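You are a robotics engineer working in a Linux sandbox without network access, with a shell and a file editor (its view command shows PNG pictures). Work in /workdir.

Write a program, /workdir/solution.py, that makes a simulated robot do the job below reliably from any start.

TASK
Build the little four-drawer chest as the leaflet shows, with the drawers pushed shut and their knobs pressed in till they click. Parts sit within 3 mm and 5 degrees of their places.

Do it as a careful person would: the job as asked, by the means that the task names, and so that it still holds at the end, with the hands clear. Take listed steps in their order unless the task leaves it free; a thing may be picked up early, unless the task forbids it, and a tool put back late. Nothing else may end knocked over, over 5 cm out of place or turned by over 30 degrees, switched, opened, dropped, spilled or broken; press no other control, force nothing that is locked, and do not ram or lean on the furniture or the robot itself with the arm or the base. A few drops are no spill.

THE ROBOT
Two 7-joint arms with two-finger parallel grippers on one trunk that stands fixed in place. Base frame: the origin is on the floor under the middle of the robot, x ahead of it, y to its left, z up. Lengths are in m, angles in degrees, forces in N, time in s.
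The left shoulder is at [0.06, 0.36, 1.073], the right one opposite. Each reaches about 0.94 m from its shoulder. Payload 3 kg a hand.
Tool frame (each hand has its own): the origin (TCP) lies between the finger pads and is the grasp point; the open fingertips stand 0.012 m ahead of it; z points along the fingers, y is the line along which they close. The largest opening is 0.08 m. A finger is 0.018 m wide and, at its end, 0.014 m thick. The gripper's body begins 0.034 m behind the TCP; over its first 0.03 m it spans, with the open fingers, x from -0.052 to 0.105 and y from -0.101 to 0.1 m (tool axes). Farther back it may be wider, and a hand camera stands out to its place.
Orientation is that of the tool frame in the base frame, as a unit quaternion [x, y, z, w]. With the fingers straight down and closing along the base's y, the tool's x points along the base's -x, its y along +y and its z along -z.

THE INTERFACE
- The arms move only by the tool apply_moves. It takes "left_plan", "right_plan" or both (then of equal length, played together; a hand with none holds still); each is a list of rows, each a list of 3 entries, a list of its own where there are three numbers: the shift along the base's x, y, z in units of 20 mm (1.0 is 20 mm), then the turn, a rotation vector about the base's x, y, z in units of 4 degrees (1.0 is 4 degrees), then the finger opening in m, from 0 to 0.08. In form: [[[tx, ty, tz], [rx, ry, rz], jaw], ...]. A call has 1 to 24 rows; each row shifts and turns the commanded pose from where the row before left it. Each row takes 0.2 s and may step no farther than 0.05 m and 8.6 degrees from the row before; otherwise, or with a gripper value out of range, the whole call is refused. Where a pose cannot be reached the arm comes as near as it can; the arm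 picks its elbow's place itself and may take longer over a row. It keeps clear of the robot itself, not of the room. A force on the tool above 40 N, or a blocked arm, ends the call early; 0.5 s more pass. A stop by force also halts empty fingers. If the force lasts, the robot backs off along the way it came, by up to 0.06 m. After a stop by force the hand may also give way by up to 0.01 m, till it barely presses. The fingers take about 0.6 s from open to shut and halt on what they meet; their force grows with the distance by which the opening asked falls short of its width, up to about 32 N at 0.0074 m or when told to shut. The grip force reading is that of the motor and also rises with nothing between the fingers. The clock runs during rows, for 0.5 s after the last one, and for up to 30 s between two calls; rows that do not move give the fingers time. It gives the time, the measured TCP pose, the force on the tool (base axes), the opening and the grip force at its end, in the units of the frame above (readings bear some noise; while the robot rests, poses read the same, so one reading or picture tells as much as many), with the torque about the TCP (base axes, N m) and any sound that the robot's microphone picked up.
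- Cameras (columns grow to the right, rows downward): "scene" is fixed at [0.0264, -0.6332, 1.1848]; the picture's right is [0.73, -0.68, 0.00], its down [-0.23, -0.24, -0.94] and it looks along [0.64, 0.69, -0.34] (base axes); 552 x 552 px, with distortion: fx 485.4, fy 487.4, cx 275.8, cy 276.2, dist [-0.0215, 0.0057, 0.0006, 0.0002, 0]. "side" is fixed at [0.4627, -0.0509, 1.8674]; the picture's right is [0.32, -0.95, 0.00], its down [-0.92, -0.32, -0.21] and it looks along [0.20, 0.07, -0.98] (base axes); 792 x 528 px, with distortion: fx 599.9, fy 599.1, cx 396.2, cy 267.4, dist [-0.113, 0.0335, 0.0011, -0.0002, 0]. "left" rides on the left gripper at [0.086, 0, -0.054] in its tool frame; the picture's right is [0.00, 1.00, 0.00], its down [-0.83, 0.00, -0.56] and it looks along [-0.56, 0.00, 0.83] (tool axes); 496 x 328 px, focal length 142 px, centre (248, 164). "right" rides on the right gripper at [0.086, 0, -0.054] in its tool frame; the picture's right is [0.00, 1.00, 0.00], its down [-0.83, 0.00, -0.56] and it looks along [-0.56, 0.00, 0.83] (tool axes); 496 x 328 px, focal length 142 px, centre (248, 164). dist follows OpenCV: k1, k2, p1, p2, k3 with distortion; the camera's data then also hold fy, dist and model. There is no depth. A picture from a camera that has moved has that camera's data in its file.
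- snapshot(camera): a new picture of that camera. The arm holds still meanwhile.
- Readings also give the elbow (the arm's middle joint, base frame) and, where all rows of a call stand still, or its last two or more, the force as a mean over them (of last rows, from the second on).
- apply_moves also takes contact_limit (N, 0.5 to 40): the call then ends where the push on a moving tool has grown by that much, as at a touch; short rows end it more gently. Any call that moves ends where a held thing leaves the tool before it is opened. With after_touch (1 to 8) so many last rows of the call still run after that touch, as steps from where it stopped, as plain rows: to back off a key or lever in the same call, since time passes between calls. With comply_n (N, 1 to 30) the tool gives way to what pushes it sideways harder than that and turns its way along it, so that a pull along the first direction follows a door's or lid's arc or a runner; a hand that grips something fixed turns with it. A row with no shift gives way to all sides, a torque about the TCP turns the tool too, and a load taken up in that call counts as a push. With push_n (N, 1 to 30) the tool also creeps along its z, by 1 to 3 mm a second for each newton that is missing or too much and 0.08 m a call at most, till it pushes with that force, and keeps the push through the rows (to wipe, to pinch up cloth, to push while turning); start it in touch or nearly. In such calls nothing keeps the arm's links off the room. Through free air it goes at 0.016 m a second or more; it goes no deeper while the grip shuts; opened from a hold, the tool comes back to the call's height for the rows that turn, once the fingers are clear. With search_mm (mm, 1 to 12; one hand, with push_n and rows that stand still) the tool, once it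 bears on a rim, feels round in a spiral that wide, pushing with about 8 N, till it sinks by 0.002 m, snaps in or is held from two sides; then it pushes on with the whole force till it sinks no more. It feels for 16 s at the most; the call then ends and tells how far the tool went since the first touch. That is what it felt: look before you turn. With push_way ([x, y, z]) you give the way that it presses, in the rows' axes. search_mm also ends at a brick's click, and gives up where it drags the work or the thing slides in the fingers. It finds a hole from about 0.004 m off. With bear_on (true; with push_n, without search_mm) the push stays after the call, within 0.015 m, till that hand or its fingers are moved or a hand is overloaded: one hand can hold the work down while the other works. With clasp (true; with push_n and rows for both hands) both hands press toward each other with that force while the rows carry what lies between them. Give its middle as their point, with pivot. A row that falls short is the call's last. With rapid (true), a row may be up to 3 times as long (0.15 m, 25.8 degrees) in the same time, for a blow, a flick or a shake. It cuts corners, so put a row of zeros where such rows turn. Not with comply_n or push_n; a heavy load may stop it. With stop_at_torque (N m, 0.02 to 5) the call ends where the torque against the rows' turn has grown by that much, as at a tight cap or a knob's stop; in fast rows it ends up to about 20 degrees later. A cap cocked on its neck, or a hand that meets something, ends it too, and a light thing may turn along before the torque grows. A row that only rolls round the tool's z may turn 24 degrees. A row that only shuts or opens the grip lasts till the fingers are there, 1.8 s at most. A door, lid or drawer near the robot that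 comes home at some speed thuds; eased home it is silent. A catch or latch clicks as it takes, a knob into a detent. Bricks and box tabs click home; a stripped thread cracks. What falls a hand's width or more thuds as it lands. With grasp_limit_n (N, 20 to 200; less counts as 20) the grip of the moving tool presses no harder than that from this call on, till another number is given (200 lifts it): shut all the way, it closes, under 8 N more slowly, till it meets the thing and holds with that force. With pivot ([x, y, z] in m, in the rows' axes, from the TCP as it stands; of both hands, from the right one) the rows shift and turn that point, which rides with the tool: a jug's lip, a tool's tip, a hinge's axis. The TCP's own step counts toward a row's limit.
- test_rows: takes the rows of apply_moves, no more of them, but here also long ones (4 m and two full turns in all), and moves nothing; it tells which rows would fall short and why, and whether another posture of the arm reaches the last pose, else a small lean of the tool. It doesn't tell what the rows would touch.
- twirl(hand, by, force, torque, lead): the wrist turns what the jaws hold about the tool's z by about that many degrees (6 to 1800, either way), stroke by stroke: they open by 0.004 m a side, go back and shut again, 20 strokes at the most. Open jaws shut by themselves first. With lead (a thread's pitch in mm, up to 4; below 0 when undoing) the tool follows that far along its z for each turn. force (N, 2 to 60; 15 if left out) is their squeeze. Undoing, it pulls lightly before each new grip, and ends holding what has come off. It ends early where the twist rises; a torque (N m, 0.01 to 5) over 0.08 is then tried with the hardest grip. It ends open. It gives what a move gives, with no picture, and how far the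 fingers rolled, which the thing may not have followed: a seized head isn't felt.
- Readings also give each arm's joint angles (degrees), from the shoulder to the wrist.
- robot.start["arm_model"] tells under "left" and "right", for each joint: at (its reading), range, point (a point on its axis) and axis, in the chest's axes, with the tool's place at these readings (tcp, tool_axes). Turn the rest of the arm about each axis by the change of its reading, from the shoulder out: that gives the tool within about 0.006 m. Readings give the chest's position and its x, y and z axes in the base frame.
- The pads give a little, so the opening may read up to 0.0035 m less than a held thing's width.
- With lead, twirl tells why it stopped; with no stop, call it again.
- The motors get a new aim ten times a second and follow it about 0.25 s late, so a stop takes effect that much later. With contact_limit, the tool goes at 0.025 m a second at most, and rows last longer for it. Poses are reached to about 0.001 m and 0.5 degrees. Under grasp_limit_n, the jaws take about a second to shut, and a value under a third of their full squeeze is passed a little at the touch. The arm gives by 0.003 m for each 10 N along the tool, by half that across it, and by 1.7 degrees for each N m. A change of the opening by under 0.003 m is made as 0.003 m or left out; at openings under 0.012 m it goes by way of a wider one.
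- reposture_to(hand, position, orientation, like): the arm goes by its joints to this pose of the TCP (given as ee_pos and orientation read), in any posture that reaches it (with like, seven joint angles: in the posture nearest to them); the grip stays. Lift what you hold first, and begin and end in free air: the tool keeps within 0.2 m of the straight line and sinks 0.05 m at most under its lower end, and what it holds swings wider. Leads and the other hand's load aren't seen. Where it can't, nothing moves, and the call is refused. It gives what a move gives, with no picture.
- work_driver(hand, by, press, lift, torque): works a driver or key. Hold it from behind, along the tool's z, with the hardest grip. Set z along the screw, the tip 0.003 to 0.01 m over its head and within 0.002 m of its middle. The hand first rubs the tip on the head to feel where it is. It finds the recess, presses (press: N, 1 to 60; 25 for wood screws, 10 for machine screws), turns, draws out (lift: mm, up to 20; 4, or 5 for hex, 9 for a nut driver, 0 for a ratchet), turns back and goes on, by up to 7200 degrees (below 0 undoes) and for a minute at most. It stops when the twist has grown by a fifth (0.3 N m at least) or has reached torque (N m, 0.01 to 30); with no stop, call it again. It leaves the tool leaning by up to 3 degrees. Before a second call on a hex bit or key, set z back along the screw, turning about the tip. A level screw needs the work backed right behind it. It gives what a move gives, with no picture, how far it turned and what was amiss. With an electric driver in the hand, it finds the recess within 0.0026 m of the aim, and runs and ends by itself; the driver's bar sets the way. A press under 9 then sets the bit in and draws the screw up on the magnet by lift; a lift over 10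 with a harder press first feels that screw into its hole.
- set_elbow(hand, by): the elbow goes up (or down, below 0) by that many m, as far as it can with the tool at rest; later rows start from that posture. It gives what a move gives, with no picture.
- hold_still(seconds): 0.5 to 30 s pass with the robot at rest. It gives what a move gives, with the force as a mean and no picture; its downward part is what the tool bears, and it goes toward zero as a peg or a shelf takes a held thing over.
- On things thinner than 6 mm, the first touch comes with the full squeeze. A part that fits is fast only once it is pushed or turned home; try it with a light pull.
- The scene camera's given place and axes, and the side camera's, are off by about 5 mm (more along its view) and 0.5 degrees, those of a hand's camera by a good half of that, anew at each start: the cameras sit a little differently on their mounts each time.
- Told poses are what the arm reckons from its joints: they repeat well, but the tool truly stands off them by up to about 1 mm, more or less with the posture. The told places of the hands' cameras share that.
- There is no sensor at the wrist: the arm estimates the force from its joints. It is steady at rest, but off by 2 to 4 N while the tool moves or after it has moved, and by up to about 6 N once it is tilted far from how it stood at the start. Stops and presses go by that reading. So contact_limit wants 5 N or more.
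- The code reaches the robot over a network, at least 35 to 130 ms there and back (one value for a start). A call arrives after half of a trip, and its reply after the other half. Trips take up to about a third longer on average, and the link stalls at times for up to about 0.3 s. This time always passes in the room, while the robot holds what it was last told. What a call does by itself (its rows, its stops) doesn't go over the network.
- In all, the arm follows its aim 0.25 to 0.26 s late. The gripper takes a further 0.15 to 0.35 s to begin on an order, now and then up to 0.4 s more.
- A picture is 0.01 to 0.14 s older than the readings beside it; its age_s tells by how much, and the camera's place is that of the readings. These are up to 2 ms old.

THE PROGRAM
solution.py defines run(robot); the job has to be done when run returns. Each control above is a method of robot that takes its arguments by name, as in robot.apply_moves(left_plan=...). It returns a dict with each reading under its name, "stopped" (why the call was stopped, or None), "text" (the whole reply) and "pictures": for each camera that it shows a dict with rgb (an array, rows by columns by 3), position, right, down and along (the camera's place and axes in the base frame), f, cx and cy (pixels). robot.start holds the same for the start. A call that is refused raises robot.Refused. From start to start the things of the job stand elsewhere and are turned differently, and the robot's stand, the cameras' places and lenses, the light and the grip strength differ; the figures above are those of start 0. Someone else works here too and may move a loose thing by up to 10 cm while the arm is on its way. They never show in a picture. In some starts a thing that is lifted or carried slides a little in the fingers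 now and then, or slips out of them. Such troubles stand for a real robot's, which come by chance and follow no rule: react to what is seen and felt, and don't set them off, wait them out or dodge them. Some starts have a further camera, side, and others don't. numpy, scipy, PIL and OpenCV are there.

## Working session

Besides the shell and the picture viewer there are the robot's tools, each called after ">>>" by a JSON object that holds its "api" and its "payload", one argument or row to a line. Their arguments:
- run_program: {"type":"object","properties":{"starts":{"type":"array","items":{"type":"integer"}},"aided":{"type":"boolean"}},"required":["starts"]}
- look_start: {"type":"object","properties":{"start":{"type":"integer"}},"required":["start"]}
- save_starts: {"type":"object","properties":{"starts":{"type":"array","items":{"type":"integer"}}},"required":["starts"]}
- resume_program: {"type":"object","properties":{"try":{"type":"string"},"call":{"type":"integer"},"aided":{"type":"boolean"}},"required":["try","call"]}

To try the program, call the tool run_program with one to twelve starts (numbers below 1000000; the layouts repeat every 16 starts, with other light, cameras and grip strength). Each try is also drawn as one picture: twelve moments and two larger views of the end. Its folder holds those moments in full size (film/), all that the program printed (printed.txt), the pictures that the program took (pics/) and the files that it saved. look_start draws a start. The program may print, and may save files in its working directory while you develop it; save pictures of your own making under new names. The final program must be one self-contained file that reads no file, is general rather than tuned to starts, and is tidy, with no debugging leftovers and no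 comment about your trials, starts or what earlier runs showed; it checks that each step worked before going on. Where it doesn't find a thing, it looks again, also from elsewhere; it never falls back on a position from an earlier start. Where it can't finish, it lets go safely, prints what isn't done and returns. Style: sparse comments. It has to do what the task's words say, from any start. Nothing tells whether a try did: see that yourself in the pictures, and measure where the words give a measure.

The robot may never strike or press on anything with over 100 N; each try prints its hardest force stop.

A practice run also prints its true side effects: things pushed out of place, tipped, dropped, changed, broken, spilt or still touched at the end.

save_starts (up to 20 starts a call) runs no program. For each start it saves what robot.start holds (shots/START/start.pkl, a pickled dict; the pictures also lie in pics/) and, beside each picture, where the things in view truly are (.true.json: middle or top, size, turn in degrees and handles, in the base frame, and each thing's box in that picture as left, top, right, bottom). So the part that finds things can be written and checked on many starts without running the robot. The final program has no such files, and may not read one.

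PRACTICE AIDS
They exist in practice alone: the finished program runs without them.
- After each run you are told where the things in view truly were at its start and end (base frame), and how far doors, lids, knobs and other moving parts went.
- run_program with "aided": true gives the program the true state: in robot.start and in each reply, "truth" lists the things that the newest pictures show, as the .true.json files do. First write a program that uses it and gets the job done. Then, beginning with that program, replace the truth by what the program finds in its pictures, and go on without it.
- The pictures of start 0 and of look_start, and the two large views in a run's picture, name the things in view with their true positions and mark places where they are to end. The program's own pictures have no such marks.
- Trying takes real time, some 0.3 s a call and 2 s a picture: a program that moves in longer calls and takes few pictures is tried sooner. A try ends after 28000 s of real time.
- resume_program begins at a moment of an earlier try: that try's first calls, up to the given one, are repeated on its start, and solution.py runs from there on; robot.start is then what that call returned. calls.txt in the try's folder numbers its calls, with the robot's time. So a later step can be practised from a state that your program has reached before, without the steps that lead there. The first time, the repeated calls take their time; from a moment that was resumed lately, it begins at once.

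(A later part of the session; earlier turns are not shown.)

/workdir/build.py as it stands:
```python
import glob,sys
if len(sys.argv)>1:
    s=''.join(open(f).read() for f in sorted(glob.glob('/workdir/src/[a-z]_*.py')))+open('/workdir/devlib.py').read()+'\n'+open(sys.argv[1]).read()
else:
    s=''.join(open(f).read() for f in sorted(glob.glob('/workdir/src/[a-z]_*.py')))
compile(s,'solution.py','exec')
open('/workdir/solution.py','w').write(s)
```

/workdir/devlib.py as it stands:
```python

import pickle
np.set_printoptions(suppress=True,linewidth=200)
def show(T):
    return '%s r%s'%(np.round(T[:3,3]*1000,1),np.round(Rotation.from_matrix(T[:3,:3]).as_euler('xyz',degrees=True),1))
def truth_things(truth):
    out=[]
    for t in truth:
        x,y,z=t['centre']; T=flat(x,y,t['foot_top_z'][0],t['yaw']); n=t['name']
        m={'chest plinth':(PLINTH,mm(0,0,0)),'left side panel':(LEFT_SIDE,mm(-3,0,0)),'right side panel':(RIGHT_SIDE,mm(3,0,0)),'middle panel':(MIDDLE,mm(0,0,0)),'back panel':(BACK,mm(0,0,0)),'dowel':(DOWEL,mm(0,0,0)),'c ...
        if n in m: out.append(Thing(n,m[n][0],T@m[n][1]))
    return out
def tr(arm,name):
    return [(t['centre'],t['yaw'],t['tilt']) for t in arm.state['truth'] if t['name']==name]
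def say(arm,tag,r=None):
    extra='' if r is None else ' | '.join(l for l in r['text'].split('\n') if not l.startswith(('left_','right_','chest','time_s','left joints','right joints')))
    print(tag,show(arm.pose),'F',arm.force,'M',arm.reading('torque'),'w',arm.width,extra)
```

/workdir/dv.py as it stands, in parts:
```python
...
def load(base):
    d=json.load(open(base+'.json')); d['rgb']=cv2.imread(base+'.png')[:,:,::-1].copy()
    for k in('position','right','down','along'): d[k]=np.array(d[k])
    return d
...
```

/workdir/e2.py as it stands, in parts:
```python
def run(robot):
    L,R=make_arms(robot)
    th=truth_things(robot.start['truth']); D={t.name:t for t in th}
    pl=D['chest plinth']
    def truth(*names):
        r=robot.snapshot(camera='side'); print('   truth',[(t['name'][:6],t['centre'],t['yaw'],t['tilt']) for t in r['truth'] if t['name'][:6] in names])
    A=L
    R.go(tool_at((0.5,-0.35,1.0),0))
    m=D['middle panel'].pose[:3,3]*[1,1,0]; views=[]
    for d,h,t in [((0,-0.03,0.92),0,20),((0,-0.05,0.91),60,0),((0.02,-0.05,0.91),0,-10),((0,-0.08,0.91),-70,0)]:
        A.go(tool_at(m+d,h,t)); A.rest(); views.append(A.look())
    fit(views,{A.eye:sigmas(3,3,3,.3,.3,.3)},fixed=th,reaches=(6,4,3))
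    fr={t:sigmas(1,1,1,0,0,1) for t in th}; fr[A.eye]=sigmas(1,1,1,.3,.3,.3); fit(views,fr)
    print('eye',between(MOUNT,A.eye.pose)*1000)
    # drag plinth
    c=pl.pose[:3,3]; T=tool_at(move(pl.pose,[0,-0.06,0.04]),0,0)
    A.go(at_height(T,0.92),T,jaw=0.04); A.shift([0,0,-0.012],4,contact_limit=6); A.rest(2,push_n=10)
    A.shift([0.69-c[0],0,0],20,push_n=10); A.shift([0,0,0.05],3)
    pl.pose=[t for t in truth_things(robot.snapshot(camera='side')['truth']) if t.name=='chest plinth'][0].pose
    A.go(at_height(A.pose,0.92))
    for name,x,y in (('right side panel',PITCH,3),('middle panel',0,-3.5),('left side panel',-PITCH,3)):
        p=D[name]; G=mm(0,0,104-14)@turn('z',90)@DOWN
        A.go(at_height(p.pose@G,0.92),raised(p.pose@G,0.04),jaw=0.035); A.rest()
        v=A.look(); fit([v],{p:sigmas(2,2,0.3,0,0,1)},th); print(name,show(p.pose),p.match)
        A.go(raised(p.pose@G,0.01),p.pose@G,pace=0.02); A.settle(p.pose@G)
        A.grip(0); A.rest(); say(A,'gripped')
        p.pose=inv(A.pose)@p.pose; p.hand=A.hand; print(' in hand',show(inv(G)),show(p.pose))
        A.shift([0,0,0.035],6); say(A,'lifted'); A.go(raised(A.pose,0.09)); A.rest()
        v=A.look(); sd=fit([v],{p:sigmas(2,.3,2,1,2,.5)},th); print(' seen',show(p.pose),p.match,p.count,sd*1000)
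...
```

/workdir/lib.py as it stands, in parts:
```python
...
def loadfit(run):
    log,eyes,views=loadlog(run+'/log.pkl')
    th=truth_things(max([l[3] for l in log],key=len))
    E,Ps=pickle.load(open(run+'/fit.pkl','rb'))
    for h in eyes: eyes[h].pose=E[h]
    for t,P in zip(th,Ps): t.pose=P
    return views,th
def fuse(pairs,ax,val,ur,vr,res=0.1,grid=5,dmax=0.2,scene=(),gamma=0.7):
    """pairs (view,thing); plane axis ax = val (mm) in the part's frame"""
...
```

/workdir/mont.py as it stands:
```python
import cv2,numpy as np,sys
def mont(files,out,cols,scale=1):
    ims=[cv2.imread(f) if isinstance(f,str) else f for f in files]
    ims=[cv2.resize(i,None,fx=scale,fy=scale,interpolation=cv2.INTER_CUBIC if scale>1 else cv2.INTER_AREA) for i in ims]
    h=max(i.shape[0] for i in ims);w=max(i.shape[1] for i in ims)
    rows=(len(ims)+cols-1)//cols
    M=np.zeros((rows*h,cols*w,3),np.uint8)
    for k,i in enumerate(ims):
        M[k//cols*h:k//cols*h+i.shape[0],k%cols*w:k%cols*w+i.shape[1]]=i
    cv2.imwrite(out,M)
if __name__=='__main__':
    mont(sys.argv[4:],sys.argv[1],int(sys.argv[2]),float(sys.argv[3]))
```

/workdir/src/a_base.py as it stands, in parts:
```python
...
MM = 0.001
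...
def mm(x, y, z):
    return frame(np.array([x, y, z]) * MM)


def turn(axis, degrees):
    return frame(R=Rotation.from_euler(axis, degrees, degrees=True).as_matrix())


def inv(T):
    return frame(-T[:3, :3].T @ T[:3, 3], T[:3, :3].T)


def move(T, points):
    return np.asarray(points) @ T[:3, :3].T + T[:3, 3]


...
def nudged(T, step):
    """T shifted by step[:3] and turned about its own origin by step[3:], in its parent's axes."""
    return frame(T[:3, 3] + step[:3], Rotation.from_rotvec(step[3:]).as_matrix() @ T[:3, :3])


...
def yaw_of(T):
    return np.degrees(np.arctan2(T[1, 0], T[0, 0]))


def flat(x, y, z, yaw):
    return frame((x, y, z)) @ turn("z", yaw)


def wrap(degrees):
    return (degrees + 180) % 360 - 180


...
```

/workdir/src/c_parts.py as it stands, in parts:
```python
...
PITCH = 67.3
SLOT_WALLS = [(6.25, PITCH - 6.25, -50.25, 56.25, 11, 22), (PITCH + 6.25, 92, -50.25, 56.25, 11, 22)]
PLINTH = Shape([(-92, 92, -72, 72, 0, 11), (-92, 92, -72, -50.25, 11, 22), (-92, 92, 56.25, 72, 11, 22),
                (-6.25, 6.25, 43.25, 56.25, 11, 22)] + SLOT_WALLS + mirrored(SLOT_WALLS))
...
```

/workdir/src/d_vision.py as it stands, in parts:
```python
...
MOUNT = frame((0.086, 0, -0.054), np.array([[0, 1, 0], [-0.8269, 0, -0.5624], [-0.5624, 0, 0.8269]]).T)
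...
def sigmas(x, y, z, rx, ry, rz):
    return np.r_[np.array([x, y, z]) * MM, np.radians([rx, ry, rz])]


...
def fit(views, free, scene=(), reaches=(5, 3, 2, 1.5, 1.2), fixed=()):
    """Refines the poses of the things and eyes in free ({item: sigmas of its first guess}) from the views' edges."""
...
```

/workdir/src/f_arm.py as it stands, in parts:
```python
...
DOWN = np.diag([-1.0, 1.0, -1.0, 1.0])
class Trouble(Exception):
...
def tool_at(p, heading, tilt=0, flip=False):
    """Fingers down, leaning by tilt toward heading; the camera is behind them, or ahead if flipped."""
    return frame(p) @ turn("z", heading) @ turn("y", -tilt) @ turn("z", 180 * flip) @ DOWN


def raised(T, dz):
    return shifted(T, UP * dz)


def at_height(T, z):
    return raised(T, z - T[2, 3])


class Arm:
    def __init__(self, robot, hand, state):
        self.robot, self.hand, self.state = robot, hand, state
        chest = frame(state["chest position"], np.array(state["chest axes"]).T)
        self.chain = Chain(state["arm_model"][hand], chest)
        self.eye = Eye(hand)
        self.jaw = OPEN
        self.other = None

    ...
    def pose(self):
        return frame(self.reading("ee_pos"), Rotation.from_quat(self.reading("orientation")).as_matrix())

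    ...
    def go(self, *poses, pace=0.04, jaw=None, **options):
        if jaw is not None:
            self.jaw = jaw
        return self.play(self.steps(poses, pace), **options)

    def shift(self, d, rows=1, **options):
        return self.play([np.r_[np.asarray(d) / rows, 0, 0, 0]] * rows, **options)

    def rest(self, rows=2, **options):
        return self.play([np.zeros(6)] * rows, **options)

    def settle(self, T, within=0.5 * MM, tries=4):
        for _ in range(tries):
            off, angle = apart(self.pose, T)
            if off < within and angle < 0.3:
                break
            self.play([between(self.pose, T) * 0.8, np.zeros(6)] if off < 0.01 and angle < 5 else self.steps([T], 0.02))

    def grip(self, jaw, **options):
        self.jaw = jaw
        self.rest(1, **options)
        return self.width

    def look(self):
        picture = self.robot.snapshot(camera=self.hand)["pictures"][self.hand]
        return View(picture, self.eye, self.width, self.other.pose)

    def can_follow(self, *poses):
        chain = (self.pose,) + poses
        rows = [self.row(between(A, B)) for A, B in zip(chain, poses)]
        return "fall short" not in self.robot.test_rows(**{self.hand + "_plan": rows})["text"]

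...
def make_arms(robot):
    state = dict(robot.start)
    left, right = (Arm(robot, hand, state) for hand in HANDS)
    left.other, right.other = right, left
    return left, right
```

View /workdir/v/a.png

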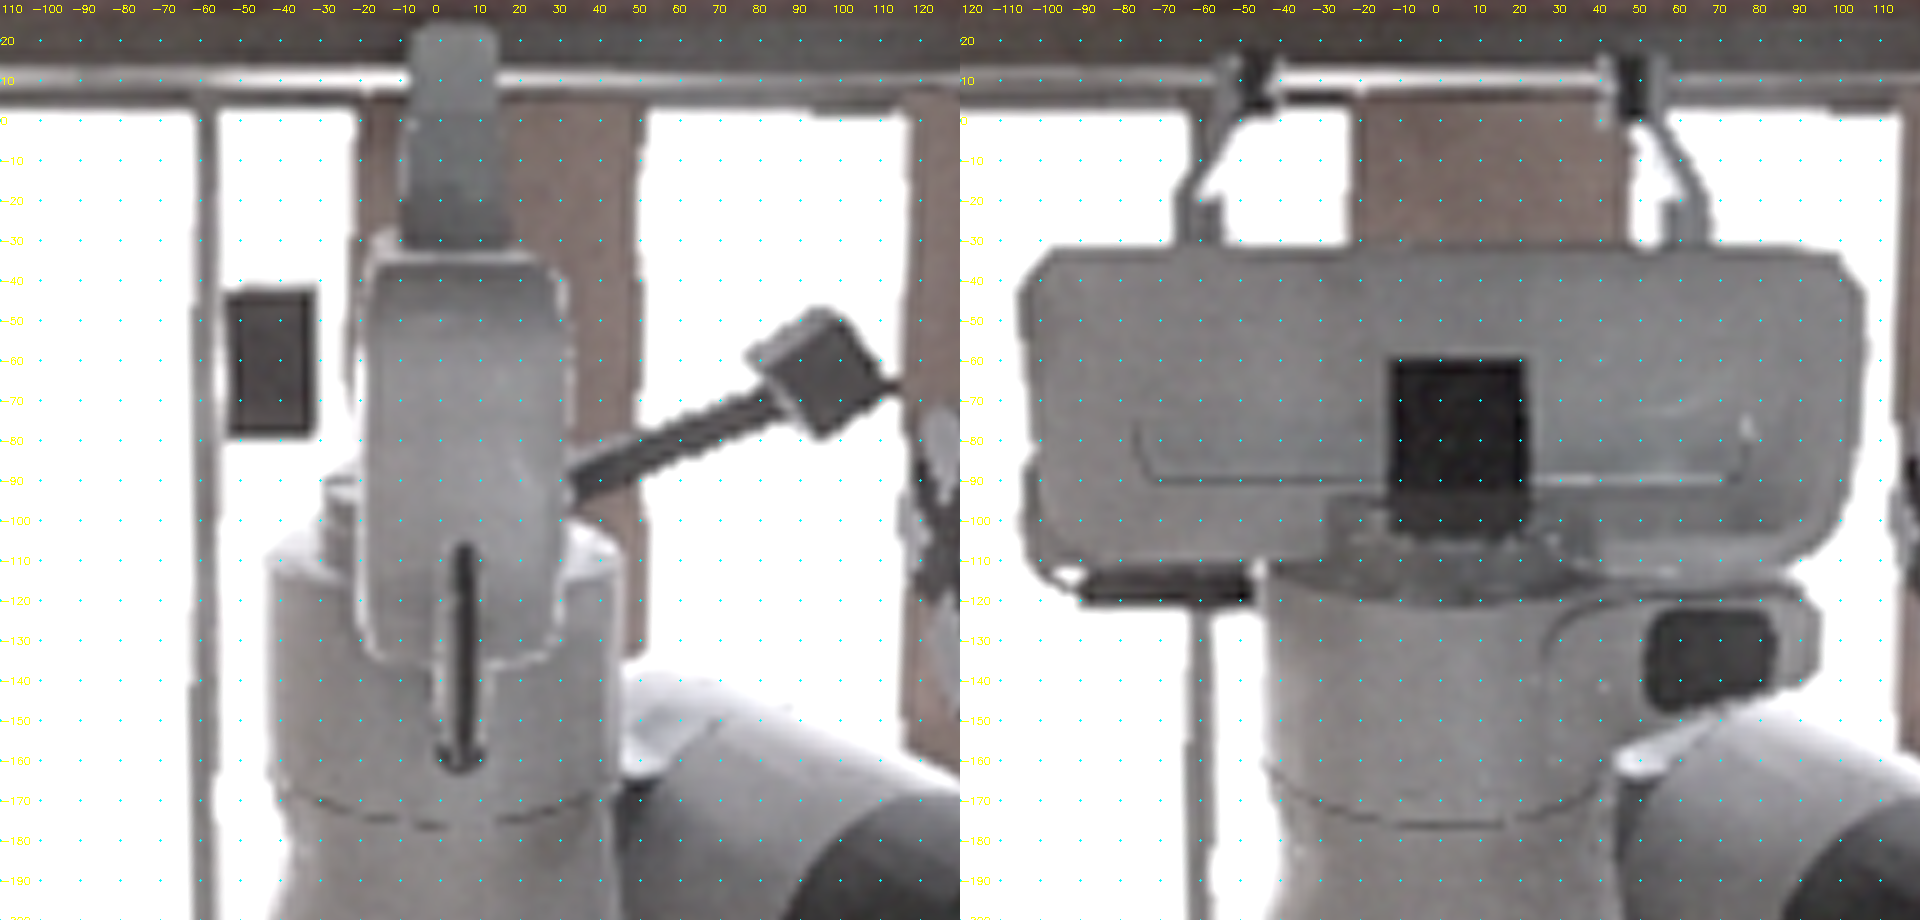

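```bash
cd /workdir
tail -3 runs/009_start7/calls.txt
python3 - <<'E'
import re
s=open('/workdir/src/c_parts.py').read()
s=s.replace('56.25, 11, 22','56.25, 14, 22').replace('-72, 72, 0, 11','-72, 72, 0, 14').replace('-50.25, 11, 22','-50.25, 14, 22').replace('72, 11, 22','72, 14, 22')
open('/workdir/src/c_parts.py','w').write(s)
print(s)
E
cat > e3.py <<'E'
def run(robot):
    st=dict(robot.start)
    if 'arm_model' not in st: print('no arm model in resume', list(st)); st['arm_model']=pickle.load(open('/workdir/shots/7/start.pkl','rb'))['arm_model']
    robot.start=st
    L,R=make_arms(robot)
    L.eye.pose=nudged(MOUNT,np.array([-0.156,-1.237,1.716,-4.64,-2.32,-1.62])*1e-3)
    def truth(*names):
        r=robot.snapshot(camera='side'); print('   truth',[(t['name'][:7],t['centre'],t['yaw'],t['tilt']) for t in r['truth'] if t['name'][:5] in names]); return r['truth']
    A=L
    A.go(tool_at((0.5,0.3,1.0),0))
    th=truth_things(truth('chest','middl','left ','right','back ','dowel')); D={t.name:t for t in th}
    pl=D['chest plinth']
    def pick(p,G,jaw):
        A.go(at_height(p.pose@G,0.95),raised(p.pose@G,0.04),jaw=jaw); A.rest()
        v=A.look(); fit([v],{p:sigmas(2,2,0.3,0,0,1)},th); print(p.name,show(p.pose),round(p.match,2),p.count)
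        A.go(raised(p.pose@G,0.01),p.pose@G,pace=0.02); A.settle(p.pose@G)
        A.grip(0); A.rest(); say(A,'gripped')
        p.pose=inv(A.pose)@p.pose; p.hand=A.hand; print(' in hand',show(inv(G)),show(p.pose))
        r=A.shift([0,0,0.035],6); r=A.go(at_height(A.pose,A.pose[2,3]+0.88-(A.pose@p.pose)[2,3])); A.rest(); say(A,'lifted',r)
        v=A.look(); sd=fit([v],{p:sigmas(2,.3,2,1,2,.5)},th); print(' seen',show(p.pose),round(p.match,2),p.count,np.round(sd*1000,1))
    def put(p,target,hover,depth,refs,jaw,push=20):
        goal=lambda up: raised(target(),up*MM)@inv(p.pose)
        r=A.go(at_height(goal(0),max(A.pose[2,3],goal(hover+20)[2,3]))); say(A,'over',r)
        if A.width<0.002: raise Trouble('lost')
        r=A.go(goal(hover+4),contact_limit=8); A.rest()
        if A.width<0.002: raise Trouble('lost')
        for k in range(2):
            fr={p:sigmas(1,.3,1,.5,1,.3)}; fr.update({t:sigmas(1,1,0.5,0,0,1) for t in refs})
            v=A.look(); sd=fit([v],fr,th)
            print(' seen',show(p.pose),round(p.match,2),[(show(t.pose),round(t.match,2)) for t in refs])
            A.settle(goal(hover),0.3*MM,6)
        rel=lambda: inv(target())@A.pose@p.pose
        print(' rel',show(rel()))
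        r=A.shift([0,0,-(hover+depth)*MM],12,contact_limit=6); say(A,'down',r); print(' rel',show(rel()))
        if rel()[2,3]>(hover-6)*MM:
            r=A.rest(2,push_n=10,search_mm=3); say(A,'search',r); print(' rel',show(rel()))
        r=A.rest(6,push_n=push); say(A,'push',r); print(' rel',show(rel()))
        v=A.look()
        A.grip(jaw); p.pose=A.pose@p.pose; p.hand=None
        A.shift([0,0,0.04],4); A.look(); A.go(at_height(A.pose,0.97))
    p=D['back panel']
    G=mm(-34,0,95.5-8)@turn('z',180 if abs(wrap(yaw_of(p.pose)))>90 else 0)@DOWN
    pick(p,G,0.025)
    sgn=1
    put(p,lambda: pl.pose@mm(0,47.3,22)@turn('z',0),96+2.5,3,[D['left side panel'],D['right side panel'],pl],0.018)
    truth('back ','chest')
    for p,s in zip([t for t in th if t.name=='dowel'],(D['left side panel'],D['right side panel'])):
        p.pose=flat(*p.pose[:3,3],0)
        pick(p,mm(0,0,33)@DOWN,0.025)
        put(p,lambda: flat(*move(s.pose,[0,-0.003,0.104-0.018]),0),18+2.5,3,[s],0.02)
        truth('dowel')
E
python3 build.py e3.py
```

```text
122 159.6 s apply_moves
123 159.6 s snapshot
124 161.0 s apply_moves

# Parts in their own axes: x to the right as seen from the chest's front, y to the back, z up from the foot.
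PITCH = 67.3
SLOT_WALLS = [(6.25, PITCH - 6.25, -50.25, 56.25, 14, 22), (PITCH + 6.25, 92, -50.25, 56.25, 14, 22)]
PLINTH = Shape([(-92, 92, -72, 72, 0, 14), (-92, 92, -72, -50.25, 14, 22), (-92, 92, 56.25, 72, 14, 22),
                (-6.25, 6.25, 43.25, 56.25, 14, 22)] + SLOT_WALLS + mirrored(SLOT_WALLS))
SIDE_BOXES = [(-6, 6, -53, 41, 0, 104), (-6, 1, 41, 47.6, 0, 104), (-6, 6, 47.6, 53, 0, 104), (6, 12, -53, 40, 56, 60)]
LEFT_SIDE = Shape(SIDE_BOXES, holes=[(2, (0, -3, 104), 4.25)])
RIGHT_SIDE = Shape(mirrored(SIDE_BOXES), holes=[(2, (0, -3, 104), 4.25)])
MIDDLE = Shape([(-6, 6, -46.5, 46.5, 0, 104), (-12, 12, -46.5, 46.5, 56, 60)])
BACK = Shape([(-65.5, 65.5, -3, 3, 0, 95.5)])
DOWEL = Shape(rods=[(2, (0, 0, 15), 4, 15)])
TOP = Shape([(-86, 86, -60, 60, 0, 12), (-36, 36, -6, 6, 26, 38)],
            holes=[(2, (-PITCH, 0, 12), 4.25), (2, (PITCH, 0, 12), 4.25)])
DRAWER = Shape([(-27, 27, -46.5, -37.5, 0, 43.5), (-27, -22, -37.5, 46.5, 0, 43.5), (22, 27, -37.5, 46.5, 0, 43.5),
                (-22, 22, 41.5, 46.5, 0, 43.5), (-22, 22, -37.5, 41.5, 0, 4)], holes=[(1, (0, -46.5, 22), 3.2)])
KNOB = Shape(rods=[(1, (0, -6.7, 0), 9, 6), (1, (0, 2.3, 0), 5, 3), (1, (0, 9, 0), 3, 3.7)])
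RACK = Shape([(-145, 145, -155, 155, 0, 9)], step=4)
BOARD = Shape([(-140, 140, -125, 125, 0, 9)], step=4)
```

>>> {"api": "resume_program", "payload": {
  "try": "009_start7",
  "call": 124,
  "aided": true
}}

```text
start 7: the program crashed; ended at 265 s after 92 calls; force stops 11, the hardest at 63 N; side effects: none; picture: runs/010_start7/film.png
truly, at the start (base frame, m): chest plinth middle [0.825, 0.044, 0.751], turned -88.0 degrees; left side panel middle [0.68, 0.422, 0.801], turned -90.0 degrees; right side panel middle [0.68, 0.298, 0.801], turned -90.0 degrees; middle panel middle [0.677, 0.36, 0.801], turned -90.0 degrees; back panel middle [0.692, 0.22, 0.797], turned 0.0 degrees; dowel middle [0.774, 0.16, 0.755], turned 43.0 degrees; dowel middle [0.686, 0.199, 0.764], turned -132.0 degrees; chest top middle [0.872, 0.327, 0.768], turned 174.0 degrees; small drawer middle [0.832, -0.121, 0.771], turned -90.0 degrees; small drawer middle [0.832, -0.194, 0.771], turned -90.0 degrees; small drawer middle [0.832, -0.267, 0.771], turned -90.0 degrees; small drawer middle [0.832, -0.34, 0.771], turned -90.0 degrees; drawer knob middle [0.706, -0.12, 0.758], turned -90.0 degrees; drawer knob middle [0.706, -0.193, 0.758], turned -90.0 degrees; drawer knob middle [0.706, -0.266, 0.758], turned -90.0 degrees; drawer knob middle [0.706, -0.339, 0.758], turned -90.0 degrees
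truly, at the end (base frame, m): chest plinth middle [0.694, 0.046, 0.751], turned -88.0 degrees; left side panel middle [0.695, 0.11, 0.806], turned -88.0 degrees; right side panel middle [0.7, -0.019, 0.806], turned -88.0 degrees; middle panel middle [0.691, 0.045, 0.806], turned -88.0 degrees; back panel middle [0.741, 0.046, 0.81], turned -88.0 degrees; dowel middle [0.692, 0.113, 0.859], turned 36.0 degrees; dowel middle [0.686, 0.199, 0.764], turned -132.0 degrees; chest top middle [0.872, 0.327, 0.768], turned 174.0 degrees; small drawer middle [0.832, -0.121, 0.771], turned -90.0 degrees; small drawer middle [0.832, -0.194, 0.771], turned -90.0 degrees; small drawer middle [0.832, -0.267, 0.771], turned -90.0 degrees; small drawer middle [0.832, -0.34, 0.771], turned -90.0 degrees; drawer knob middle [0.706, -0.12, 0.758], turned -90.0 degrees; drawer knob middle [0.706, -0.193, 0.758], turned -90.0 degrees; drawer knob middle [0.706, -0.266, 0.758], turned -90.0 degrees; drawer knob middle [0.706, -0.339, 0.758], turned -90.0 degrees
 0. 33.] r[180.   0. 180.] [-0.6 -0.4 33.1] r[-179.9    0.1  179.5]
lifted [774.  160.5 913.5] r[-179.9   -0.1  179.5] F [ 0.2 -1.2 -1.2] M [ 0.15  0.09 -0.08] w 0.0068 stops so far: 6, the hardest at 56 N
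 seen [-0.4 -0.4 33.7] r[-179.9   -0.1  179.5] 0.56 43 [[ 1.7  0.2  1.1 13.3 31.   8.7]]
over [691.5 112.1 914.9] r[-179.9   -0.1  179.5] F [-2.3  1.2 -0.4] M [-0.09 -0.24 -0.08] w 0.0068 stops so far: 6, the hardest at 56 N
 seen [-0.4 -0.3 33.7] r[-180.    -0.2  179.5] 0.45 [('[695.2 112.5 754.8] r[ -0.    0.  -88.4]', np.float64(0.91))]
 seen [-0.5 -0.2 33.8] r[180.   -0.4 179.5] 0.46 [('[695.2 112.5 755. ] r[ -0.    0.  -88.2]', np.float64(0.89))]
 rel [-0.2  0.2 20.5] r[0.1 0.  0.1]
down [691.4 112.3 876.6] r[179.9   0.3 179.7] F [0.  0.  0.6] M [-0.04 -0.09  0.09] w 0.007 stops so far: 6, the hardest at 56 N | stopped in row 12 (left hand): the force on the tool changed by as much as was asked; the commanded pose now lies on the row's line, as far along as the tool got
 rel [-0.1 -0.2  1.9] r[0.1 0.  0.1]
push [692.6 111.2 873.3] r[-179.9    0.8  179.7] F [-3.   1.8 19.2] M [ 0.05  0.1  -0.07] w 0.0072 stops so far: 6, the hardest at 56 N
 rel [ 1.4 -1.5 -1.4] r[-0.1 -0.4  0.1]
   truth [('dowel', [0.691, 0.112, 0.859], 38.0, 0), ('dowel', [0.686, 0.199, 0.764], -132.0, 0)]
dowel [686.3 199.5 749. ] r[-0.  0. -0.] 0.84 57
gripped [701.6 196.  831.6] r[-173.9    3.3  179.1] F [-0.5  0.4  3.4] M [-0.45 -0.08  0.03] w 0.0 
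 in hand [ 0.  0. 33.] r[180.   0. 180.] [20.  11.9 80.8] r[-173.9   -3.2  178.8]
lifted [700.  195.9 962.8] r[-174.2    3.3  179.1] F [-1.4 -0.3 -1.3] M [-0.08 -0.04 -0.07] w 0.0 stops so far: 11, the hardest at 63 N
 seen [19.8 11.9 80.5] r[-174.    -3.2  178.8] 0.14 58 [[ 1.2  0.3  1.7 14.8 29.8  8.7]]
over [711.1 -26.9 962.4] r[-174.3    3.1  179.1] F [-1.5  1.1  0.9] M [-0.18  0.    0.02] w 0.0 stops so far: 11, the hardest at 63 N
Traceback (most recent call last):
  File "solution.py", line 586, in run
    put(p,lambda: flat(*move(s.pose,[0,-0.003,0.104-0.018]),0),18+2.5,3,[s],0.02)
    ~~~^^^^^^^^^^^^^^^^^^^^^^^^^^^^^^^^^^^^^^^^^^^^^^^^^^^^^^^^^^^^^^^^^^^^^^^^^^
  File "solution.py", line 560, in put
    if A.width<0.002: raise Trouble('lost')
                      ^^^^^^^^^^^^^^^^^^^^^
<run_path>.Trouble: lost
```

```bash
cd /workdir; head -22 runs/010_start7/printed.txt | cut -c1-330; ls runs/010_start7/pics | grep png | tr '\n' ' '
```

```text
   truth [('chest p', [0.694, 0.046, 0.751], -88.0, 0), ('left si', [0.695, 0.11, 0.806], -88.0, 0), ('right s', [0.699, -0.019, 0.806], -88.0, 0), ('middle ', [0.69, 0.045, 0.806], -88.0, 0), ('back pa', [0.692, 0.22, 0.797], 0.0, 0), ('dowel', [0.774, 0.16, 0.755], 43.0, 0), ('dowel', [0.686, 0.199, 0.764], -132.0, 0), ('chest
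back panel [692.8 220.8 749. ] r[ 0.  -0.   0.3] 0.94 203
gripped [658.4 220.6 837. ] r[-179.9   -0.3 -179.5] F [-1.3  0.  -1.4] M [-0.04 -0.02  0.04] w 0.006 
 in hand [-34.    0.   87.5] r[180.   0. 180.] [-34.9   0.1  87.8] r[-179.9    0.3 -179.8]
lifted [658.5 220.9 967.5] r[ 180.    -0.3 -179.5] F [-1.   0.2 -0.2] M [0.16 0.11 0.05] w 0.006 stops so far: 6, the hardest at 56 N
 seen [-34.    0.2  86.5] r[-179.9    0.9  179.9] 0.79 130 [[0.6 0.2 1.2 2.6 7.7 2.6]]
over [740.4  79.5 967.4] r[-179.7   -0.7   92.1] F [-0.8  0.7  0.2] M [-0.04  0.02  0.08] w 0.006 stops so far: 6, the hardest at 56 N
 seen [-33.7   0.3  85.9] r[-179.7    0.1 -180. ] 0.88 [('[694.3 112.1 754.3] r[  0.   0. -88.]', np.float64(0.81)), ('[698.8 -22.6 754.3] r[ -0.    0.  -87.6]', np.float64(0.75)), ('[694.   45.6 740.1] r[  0.   0. -88.]', np.float64(0.96))]
 seen [-33.7   0.2  85.7] r[-179.8    0.2  180. ] 0.95 [('[694.6 112.3 754.6] r[ -0.    0.  -88.2]', np.float64(0.91)), ('[698.7 -22.2 754.2] r[ -0.    0.  -87.1]', np.float64(0.8)), ('[694.   45.8 739.9] r[  0.   -0.  -87.9]', np.float64(0.99))]
 rel [ 0.5 -0.5 98.2] r[-0.2 -0.3  0.3]
down [740.1  80.2 849.9] r[-179.7   -0.    92.4] F [-2.1  0.2  0.8] M [-0.19 -0.26 -0.01] w 0.006 stops so far: 6, the hardest at 56 N | stopped in row 12 (left hand): the force on the tool changed by as much as was asked; the commanded pose now lies on the row's line, as far along as the tool got
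 rel [1.  0.  2.3] r[-0.1 -0.2  0.3]
push [741.2  80.1 849.7] r[-179.9    0.1   92.4] F [-5.   0.7 19.7] M [ 0.08 -0.07 -0.18] w 0.006 stops so far: 6, the hardest at 56 N
 rel [1.3 1.5 2.2] r[ 0.1 -0.3  0.3]
   truth [('chest p', [0.694, 0.046, 0.751], -88.0, 0), ('back pa', [0.741, 0.047, 0.81], -88.0, 0), ('chest t', [0.872, 0.327, 0.768], 174.0, 0)]
dowel [774.5 160.4 740. ] r[0. 0. 0.] 0.87 61
gripped [774.  160.8 773.1] r[-179.9   -0.1  179.5] F [-1.1  0.   0.7] M [ 0.04 -0.02  0.07] w 0.0068 
 in hand [ 0.  0. 33.] r[180.   0. 180.] [-0.6 -0.4 33.1] r[-179.9    0.1  179.5]
lifted [774.  160.5 913.5] r[-179.9   -0.1  179.5] F [ 0.2 -1.2 -1.2] M [ 0.15  0.09 -0.08] w 0.0068 stops so far: 6, the hardest at 56 N
 seen [-0.4 -0.4 33.7] r[-179.9   -0.1  179.5] 0.56 43 [[ 1.7  0.2  1.1 13.3 31.   8.7]]
over [691.5 112.1 914.9] r[-179.9   -0.1  179.5] F [-2.3  1.2 -0.4] M [-0.09 -0.24 -0.08] w 0.0068 stops so far: 6, the hardest at 56 N
 seen [-0.4 -0.3 33.7] r[-180.    -0.2  179.5] 0.45 [('[695.2 112.5 754.8] r[ -0.    0.  -88.4]', np.float64(0.91))]
149_side.png 153_left.png 165_left.png 169_left.png 177_left.png 187_left.png 190_left.png 192_side.png 196_left.png 208_left.png 212_left.png 219_left.png 226_left.png 229_left.png 231_side.png 235_left.png 247_left.png 
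```

View /workdir/runs/010_start7/film.png

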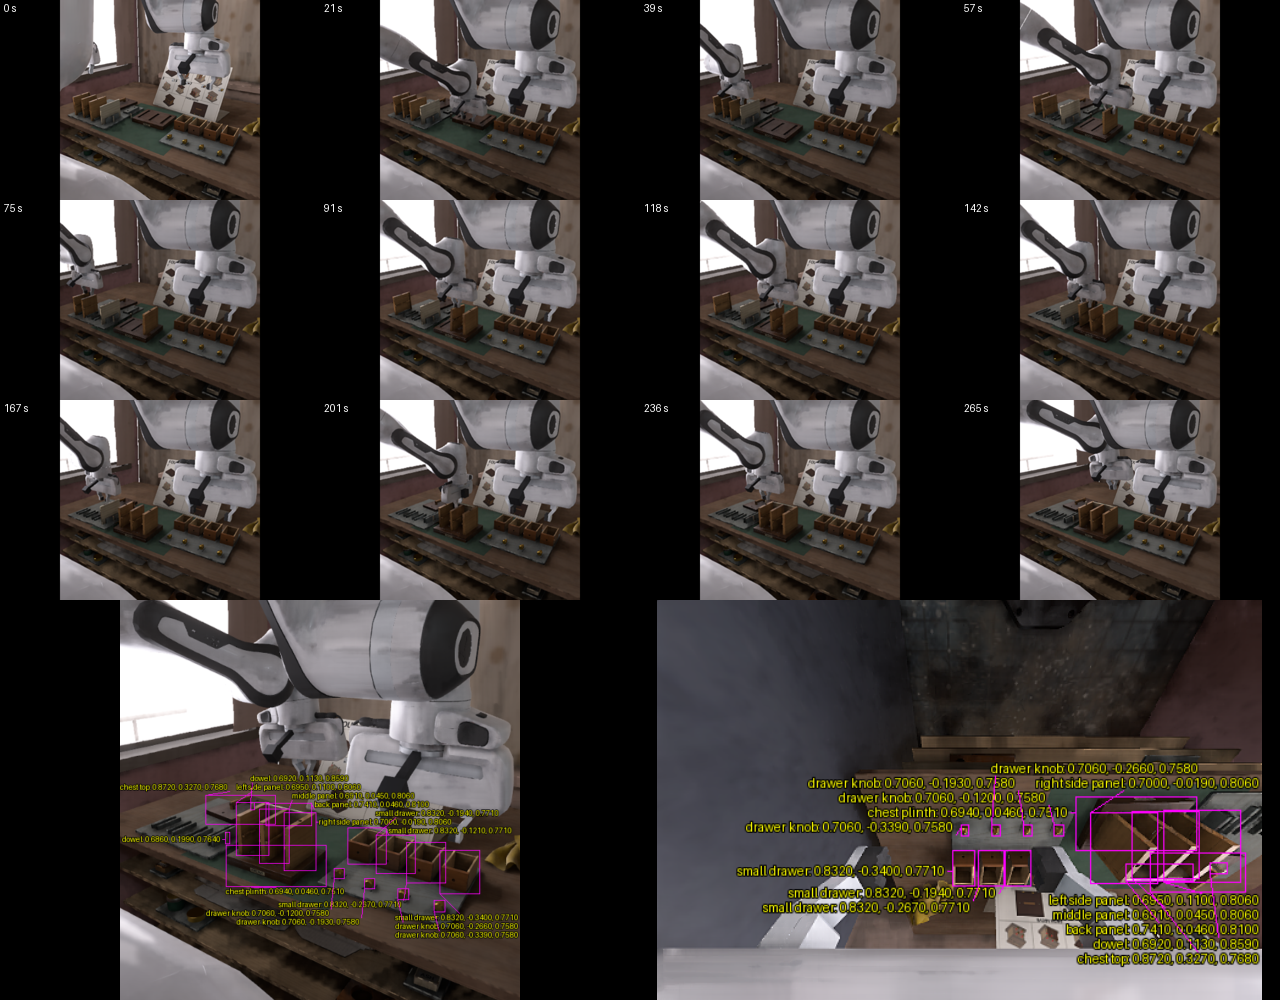

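```bash
cd /workdir; grep -n "" runs/010_start7/calls.txt | sed -n '175,200p' | tr '\n' ';'; python3 - <<'E'
s=open('/workdir/e3.py').read()
i=s.index("    p=D['back panel']")
s=s[:i]+'''
    p=[t for t in th if t.name=='dowel' and t.pose[2,3]<0.8][0]; s=D['right side panel']; d0=[t for t in th if t.name=='dowel' and t.pose[2,3]>0.8][0]
    p.pose=flat(*p.pose[:3,3],-90)
    pick(p,mm(0,0,33)@DOWN,0.025)
    put(p,lambda: flat(*move(s.pose,[0,-0.003,0.104-0.014]),-90),14+2.5,3,[s],0.02)
    truth('dowel')
    T=tool_at(move(p.pose,[0,0,0.05]),-90); T[1,3]+=0.004
    A.go(T,jaw=0); r=A.shift([0,0,-0.015],5,contact_limit=6); say(A,'touch',r); r=A.rest(8,push_n=30); say(A,'press',r); A.shift([0,0,0.08],3); truth('dowel')
    p=D['chest top']
    G=mm(0,0,33)@turn('z',180)@DOWN
    print(A.can_follow(at_height(p.pose@G,0.95),p.pose@G))
    pick(p,G,0.04)
    ds=[t for t in th if t.name=='dowel']
    put(p,lambda: pl.pose@mm(0,0,118)@turn('z',180),16+3,3,ds+[pl],0.04)
    truth('chest','dowel')
    A.go(tool_at((0.55,0.3,1.0),0))
'''
open('/workdir/e4.py','w').write(s)
E
python3 build.py e4.py; grep -n "snapshot" runs/010_start7/calls.txt | tail -5
```

```text
175:175 220.7 s apply_moves;176:176 222.4 s apply_moves;177:177 224.0 s apply_moves;178:178 224.9 s apply_moves;179:179 224.9 s snapshot;180:180 226.5 s apply_moves;181:181 227.7 s apply_moves;182:182 228.7 s apply_moves;183:183 228.7 s snapshot;184:184 229.7 s apply_moves;185:185 230.6 s apply_moves;186:186 231.6 s apply_moves;187:187 232.5 s apply_moves;188:188 233.5 s apply_moves;189:189 234.4 s apply_moves;190:190 234.5 s snapshot;191:191 235.5 s apply_moves;192:192 236.4 s apply_moves;193:193 237.4 s apply_moves;194:194 240.2 s apply_moves;195:195 242.0 s apply_moves;196:196 242.0 s snapshot;197:197 243.8 s apply_moves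;198:198 245.2 s apply_moves;199:199 245.2 s snapshot;200:200 246.6 s apply_moves;196:196 242.0 s snapshot
199:199 245.2 s snapshot
201:201 246.6 s snapshot
204:204 250.4 s snapshot
215:215 262.9 s snapshot
```

>>> {"api": "resume_program", "payload": {
  "try": "010_start7",
  "call": 201,
  "aided": true
}}

```text
start 7: the program crashed; ended at 316 s after 59 calls; force stops 0; side effects: none; picture: runs/011_start7/film.png
truly, at the start (base frame, m): chest plinth middle [0.825, 0.044, 0.751], turned -88.0 degrees; left side panel middle [0.68, 0.422, 0.801], turned -90.0 degrees; right side panel middle [0.68, 0.298, 0.801], turned -90.0 degrees; middle panel middle [0.677, 0.36, 0.801], turned -90.0 degrees; back panel middle [0.692, 0.22, 0.797], turned 0.0 degrees; dowel middle [0.774, 0.16, 0.755], turned 43.0 degrees; dowel middle [0.686, 0.199, 0.764], turned -132.0 degrees; chest top middle [0.872, 0.327, 0.768], turned 174.0 degrees; small drawer middle [0.832, -0.121, 0.771], turned -90.0 degrees; small drawer middle [0.832, -0.194, 0.771], turned -90.0 degrees; small drawer middle [0.832, -0.267, 0.771], turned -90.0 degrees; small drawer middle [0.832, -0.34, 0.771], turned -90.0 degrees; drawer knob middle [0.706, -0.12, 0.758], turned -90.0 degrees; drawer knob middle [0.706, -0.193, 0.758], turned -90.0 degrees; drawer knob middle [0.706, -0.266, 0.758], turned -90.0 degrees; drawer knob middle [0.706, -0.339, 0.758], turned -90.0 degrees
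truly, at the end (base frame, m): chest plinth middle [0.694, 0.046, 0.751], turned -88.0 degrees; left side panel middle [0.695, 0.11, 0.806], turned -88.0 degrees; right side panel middle [0.7, -0.019, 0.806], turned -88.0 degrees; middle panel middle [0.691, 0.045, 0.806], turned -88.0 degrees; back panel middle [0.741, 0.047, 0.81], turned -88.0 degrees; dowel middle [0.692, 0.112, 0.859], turned 38.0 degrees; dowel middle [0.697, -0.022, 0.859], turned -127.0 degrees; chest top middle [0.872, 0.327, 0.768], turned 174.0 degrees; small drawer middle [0.832, -0.121, 0.771], turned -90.0 degrees; small drawer middle [0.832, -0.194, 0.771], turned -90.0 degrees; small drawer middle [0.832, -0.267, 0.771], turned -90.0 degrees; small drawer middle [0.832, -0.34, 0.771], turned -90.0 degrees; drawer knob middle [0.706, -0.12, 0.758], turned -90.0 degrees; drawer knob middle [0.706, -0.193, 0.758], turned -90.0 degrees; drawer knob middle [0.706, -0.266, 0.758], turned -90.0 degrees; drawer knob middle [0.706, -0.339, 0.758], turned -90.0 degrees
n [-0.2 -0.2 32.7] r[ 179.5   -0.1 -179.7] 0.85 [('[699.3 -22.5 754.2] r[ -0.   0. -88.]', np.float64(0.71))]
 seen [-0.4 -0.1 32.2] r[ 179.5   -0.4 -179.7] 0.78 [('[699.4 -22.2 754.5] r[ -0.    0.  -88.1]', np.float64(0.71))]
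 rel [-0.1  0.6 16.1] r[-0.4  0.  -0. ]
down [696.8 -22.1 877.5] r[179.7   0.3  90.4] F [-0.3  1.  -0.4] M [-0.12  0.05 -0.16] w 0.0072 stops so far: 6, the hardest at 56 N | stopped in row 12 (left hand): the force on the tool changed by as much as was asked; the commanded pose now lies on the row's line, as far along as the tool got
 rel [0.4 0.4 0.8] r[-0.2  0.1  0.1]
push [696.9 -23.6 873. ] r[179.4   0.8  90.3] F [-6.4  0.7 17.4] M [ 0.    0.   -0.03] w 0.0072 stops so far: 6, the hardest at 56 N
 rel [ 2.1  0.7 -3.7] r[ 0.2 -0.4 -0. ]
   truth [('dowel', [0.697, -0.022, 0.859], -127.0, 0)]
touch [697.2 -20.6 886.4] r[179.8   0.2  89.8] F [-1.7  0.6 -0.2] M [-0.06 -0.27 -0.09] w 0.0 stops so far: 6, the hardest at 56 N | stopped in row 4 (left hand): the force on the tool changed by as much as was asked; the commanded pose now lies on the row's line, as far along as the tool got
press [698.1 -23.8 885.7] r[179.1   0.7  89.7] F [-7.9  1.7 29.5] M [ 0.05  0.08 -0.02] w 0.0 stops so far: 6, the hardest at 56 N
   truth [('dowel', [0.697, -0.022, 0.859], -127.0, 0)]
False
chest top [874.2 325.8 749.1] r[ -0.    0.  173.9] 0.76 328
gripped [865.3 323.  818.6] r[180.    0.2 173.2] F [-0.5 -1.  -0.5] M [ 0.14 -0.03 -0.11] w 0.0 
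 in hand [ 0.  0. 33.] r[180.   0.  -0.] [-8.2  3.8 69.6] r[-180.     0.2   -0.6]
lifted [863.3 322.9 949.5] r[-179.9    0.6  173.1] F [-1.5  1.1 -0.1] M [-0.15 -0.14 -0.01] w 0.0 stops so far: 6, the hardest at 56 N
 seen [-7.9  3.6 70.6] r[-179.3    1.9   -2. ] 0.14 385 [[ 0.3  0.2  0.5 12.3  6.3  3.9]]
over [691.1  55.9 967.9] r[179.3   1.3  89.5] F [ 0.7  0.4 -0.9] M [-0.1   0.15 -0.1 ] w 0.0 stops so far: 6, the hardest at 56 N
Traceback (most recent call last):
  File "solution.py", line 590, in run
    put(p,lambda: pl.pose@mm(0,0,118)@turn('z',180),16+3,3,ds+[pl],0.04)
    ~~~^^^^^^^^^^^^^^^^^^^^^^^^^^^^^^^^^^^^^^^^^^^^^^^^^^^^^^^^^^^^^^^^^
  File "solution.py", line 560, in put
    if A.width<0.002: raise Trouble('lost')
                      ^^^^^^^^^^^^^^^^^^^^^
<run_path>.Trouble: lost
```

```bash
cd /workdir
cat > tab2.py <<'E'
import json,glob,pickle,sys,numpy as np
def truth(s):
    seen={}
    for f in glob.glob(f'shots/{s}/pics/*.true.json'):
        for t in json.load(open(f))['things']: seen[(t['name'],tuple(t['centre']))]=t
    return list(seen.values())
if __name__=='__main__':
  for s in range(22):
    d=pickle.load(open(f'shots/{s}/start.pkl','rb')); T=truth(s)
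    g=lambda n:[t for t in T if t['name']==n]
    sh=np.array(d['arm_model']['left']['point'][1])+d['chest position']
    f=lambda t:'(%.3f %.3f %4d)'%(t['centre'][0],t['centre'][1],t['yaw'])
    top=g('chest top')
    print(s,np.round(sh,2),'pl',*[f(t) for t in g('chest plinth')],'top',*[f(t)+' %.2f'%np.hypot(*(np.array(t['centre'][:2])-sh[:2])) for t in top],'back',*[f(t) for t in g('back panel')],'dow',*['(%.3f %.3f %s)'%(*t['centre'][:2],'R' if t['centre'][2]>0.76 else 'm') for t in g('dowel')],'k',*[f(t) for t in sorted(g('drawer knob'),key=lambda t:-t['centre'][1])[:1]])
E
python3 tab2.py
```

```text
0 [0.06 0.36 1.07] pl (0.708 0.043  106) top (0.830 0.371   32) 0.77 back (0.641 0.218   -2) dow (0.738 0.230 R) (0.643 0.185 R) k (0.656 -0.120  -90)
1 [0.06 0.36 1.07] pl (0.624 -0.445  118) top (0.880 -0.256 -140) 1.03 back (0.673 -0.234  -50) dow (0.725 -0.261 R) (0.468 -0.349 m) k (0.450 -0.478 -135)
2 [0.06 0.36 1.07] pl (0.829 0.030  175) top (0.815 0.331   74) 0.76 back (0.650 0.210    0) dow (0.656 0.157 m) (0.676 0.130 m) k (0.656 -0.120  -90)
3 [0.06 0.36 1.07] pl (0.875 0.051 -179) top (0.833 0.362   88) 0.77 back (0.700 0.210    0) dow (0.785 0.235 R) (0.724 0.146 m) k (0.706 -0.120  -90)
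4 [0.06 0.36 1.07] pl (0.758 -0.007   84) top (0.796 0.301  -89) 0.74 back (0.648 0.154    1) dow (0.642 0.033 m) (0.752 0.129 R) k (0.656 -0.170  -90)
5 [0.06 0.36 1.07] pl (0.808 0.084   84) top (0.824 0.400   60) 0.76 back (0.632 0.252   -2) dow (0.626 0.100 m) (0.638 0.125 m) k (0.656 -0.070  -90)
6 [0.06 0.36 1.07] pl (0.777 0.035  -88) top (0.824 0.368   -4) 0.76 back (0.650 0.210    0) dow (0.822 0.157 m) (0.741 0.236 R) k (0.651 -0.123  -88)
7 [0.06 0.36 1.07] pl (0.825 0.044  -88) top (0.872 0.327  174) 0.81 back (0.692 0.220    0) dow (0.774 0.160 m) (0.686 0.199 R) k (0.706 -0.120  -90)
8 [0.06 0.36 1.07] pl (0.821 0.041  -98) top (0.843 0.350  -11) 0.78 back (0.689 0.210    3) dow (0.771 0.176 R) (0.691 0.069 m) k (0.692 -0.121  -89)
9 [0.06 0.36 1.07] pl (0.828 0.005  176) top (0.864 0.335  -64) 0.80 back (0.704 0.208   -1) dow (0.790 0.194 R) (0.697 0.024 m) k (0.706 -0.120  -90)
10 [0.06 0.36 1.07] pl (0.716 0.089   -8) top (0.823 0.345 -179) 0.76 back (0.650 0.260    0) dow (0.628 0.207 m) (0.733 0.267 R) k (0.656 -0.070  -90)
11 [0.06 0.36 1.07] pl (0.853 0.009    9) top (0.851 0.328  109) 0.79 back (0.693 0.207    2) dow (0.721 0.098 m) k (0.706 -0.120  -90)
12 [0.06 0.36 1.07] pl (0.754 -0.084 -177) top (0.830 0.247   11) 0.78 back (0.650 0.110    0) dow (0.838 0.051 m) k (0.656 -0.220  -90)
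13 [0.06 0.36 1.07] pl (0.859 0.053  -10) top (0.849 0.362  -90) 0.79 back (0.700 0.216    0) dow (0.698 0.045 m) (0.694 0.076 m) k (0.708 -0.117  -91)
14 [0.06 0.36 1.07] pl (0.761 -0.018 -100) top (0.781 0.306   89) 0.72 back (0.644 0.169    1) dow (0.633 0.095 m) (0.661 0.107 m) k (0.656 -0.170  -90)
15 [0.06 0.36 1.07] pl (0.837 -0.005  -89) top (0.835 0.314  -91) 0.78 back (0.682 0.172   -1) dow (0.685 -0.006 m) (0.683 0.049 m) k (0.681 -0.187  -83)
16 [0.06 0.36 1.07] pl (0.708 0.043  106) top (0.830 0.371   32) 0.77 back (0.641 0.218   -2) dow (0.738 0.230 R) (0.643 0.185 R) k (0.656 -0.120  -90)
17 [0.06 0.36 1.07] pl (0.624 -0.445  118) top (0.880 -0.256 -140) 1.03 back (0.673 -0.234  -50) dow (0.725 -0.261 R) (0.468 -0.349 m) k (0.450 -0.478 -135)
18 [0.06 0.36 1.07] pl (0.829 0.030  175) top (0.815 0.331   74) 0.76 back (0.650 0.210    0) dow (0.656 0.157 m) (0.676 0.130 m) k (0.656 -0.120  -90)
19 [0.06 0.36 1.07] pl (0.875 0.051 -179) top (0.833 0.362   88) 0.77 back (0.700 0.210    0) dow (0.785 0.235 R) (0.724 0.146 m) k (0.706 -0.120  -90)
20 [0.06 0.36 1.07] pl (0.758 -0.007   84) top (0.796 0.301  -89) 0.74 back (0.648 0.154    1) dow (0.642 0.033 m) (0.752 0.129 R) k (0.656 -0.170  -90)
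21 [0.06 0.36 1.07] pl (0.808 0.084   84) top (0.824 0.400   60) 0.76 back (0.632 0.252   -2) dow (0.626 0.100 m) (0.638 0.125 m) k (0.656 -0.070  -90)
```

```bash
cd /workdir; grep -n "snapshot" runs/011_start7/calls.txt | tail -7 | tr '\n' ';'; cat > t6.py <<'E'
from lib import *
ims=[]
for run in ('runs/007_start4','runs/007_start14'):
    views,th=loadfit(run); D={t.name:t for t in th}
    for n,y in (('left side panel',-53),('middle panel',-46.5),('right side panel',-53)):
        ims.append(fuse([(v,D[n]) for v in views],1,y,(-18,18),(35,108),res=0.12,grid=5,dmax=0.22,scene=[t for t in th if t is not D[n]]))
cv2.imwrite('v/a.png',np.hstack(ims))
E
python3 t6.py
```

```text
225:225 273.6 s snapshot;234:234 284.5 s snapshot;237:237 287.5 s snapshot;239:239 288.9 s snapshot;244:244 295.0 s snapshot;248:248 299.0 s snapshot;259:259 312.5 s snapshot;
```

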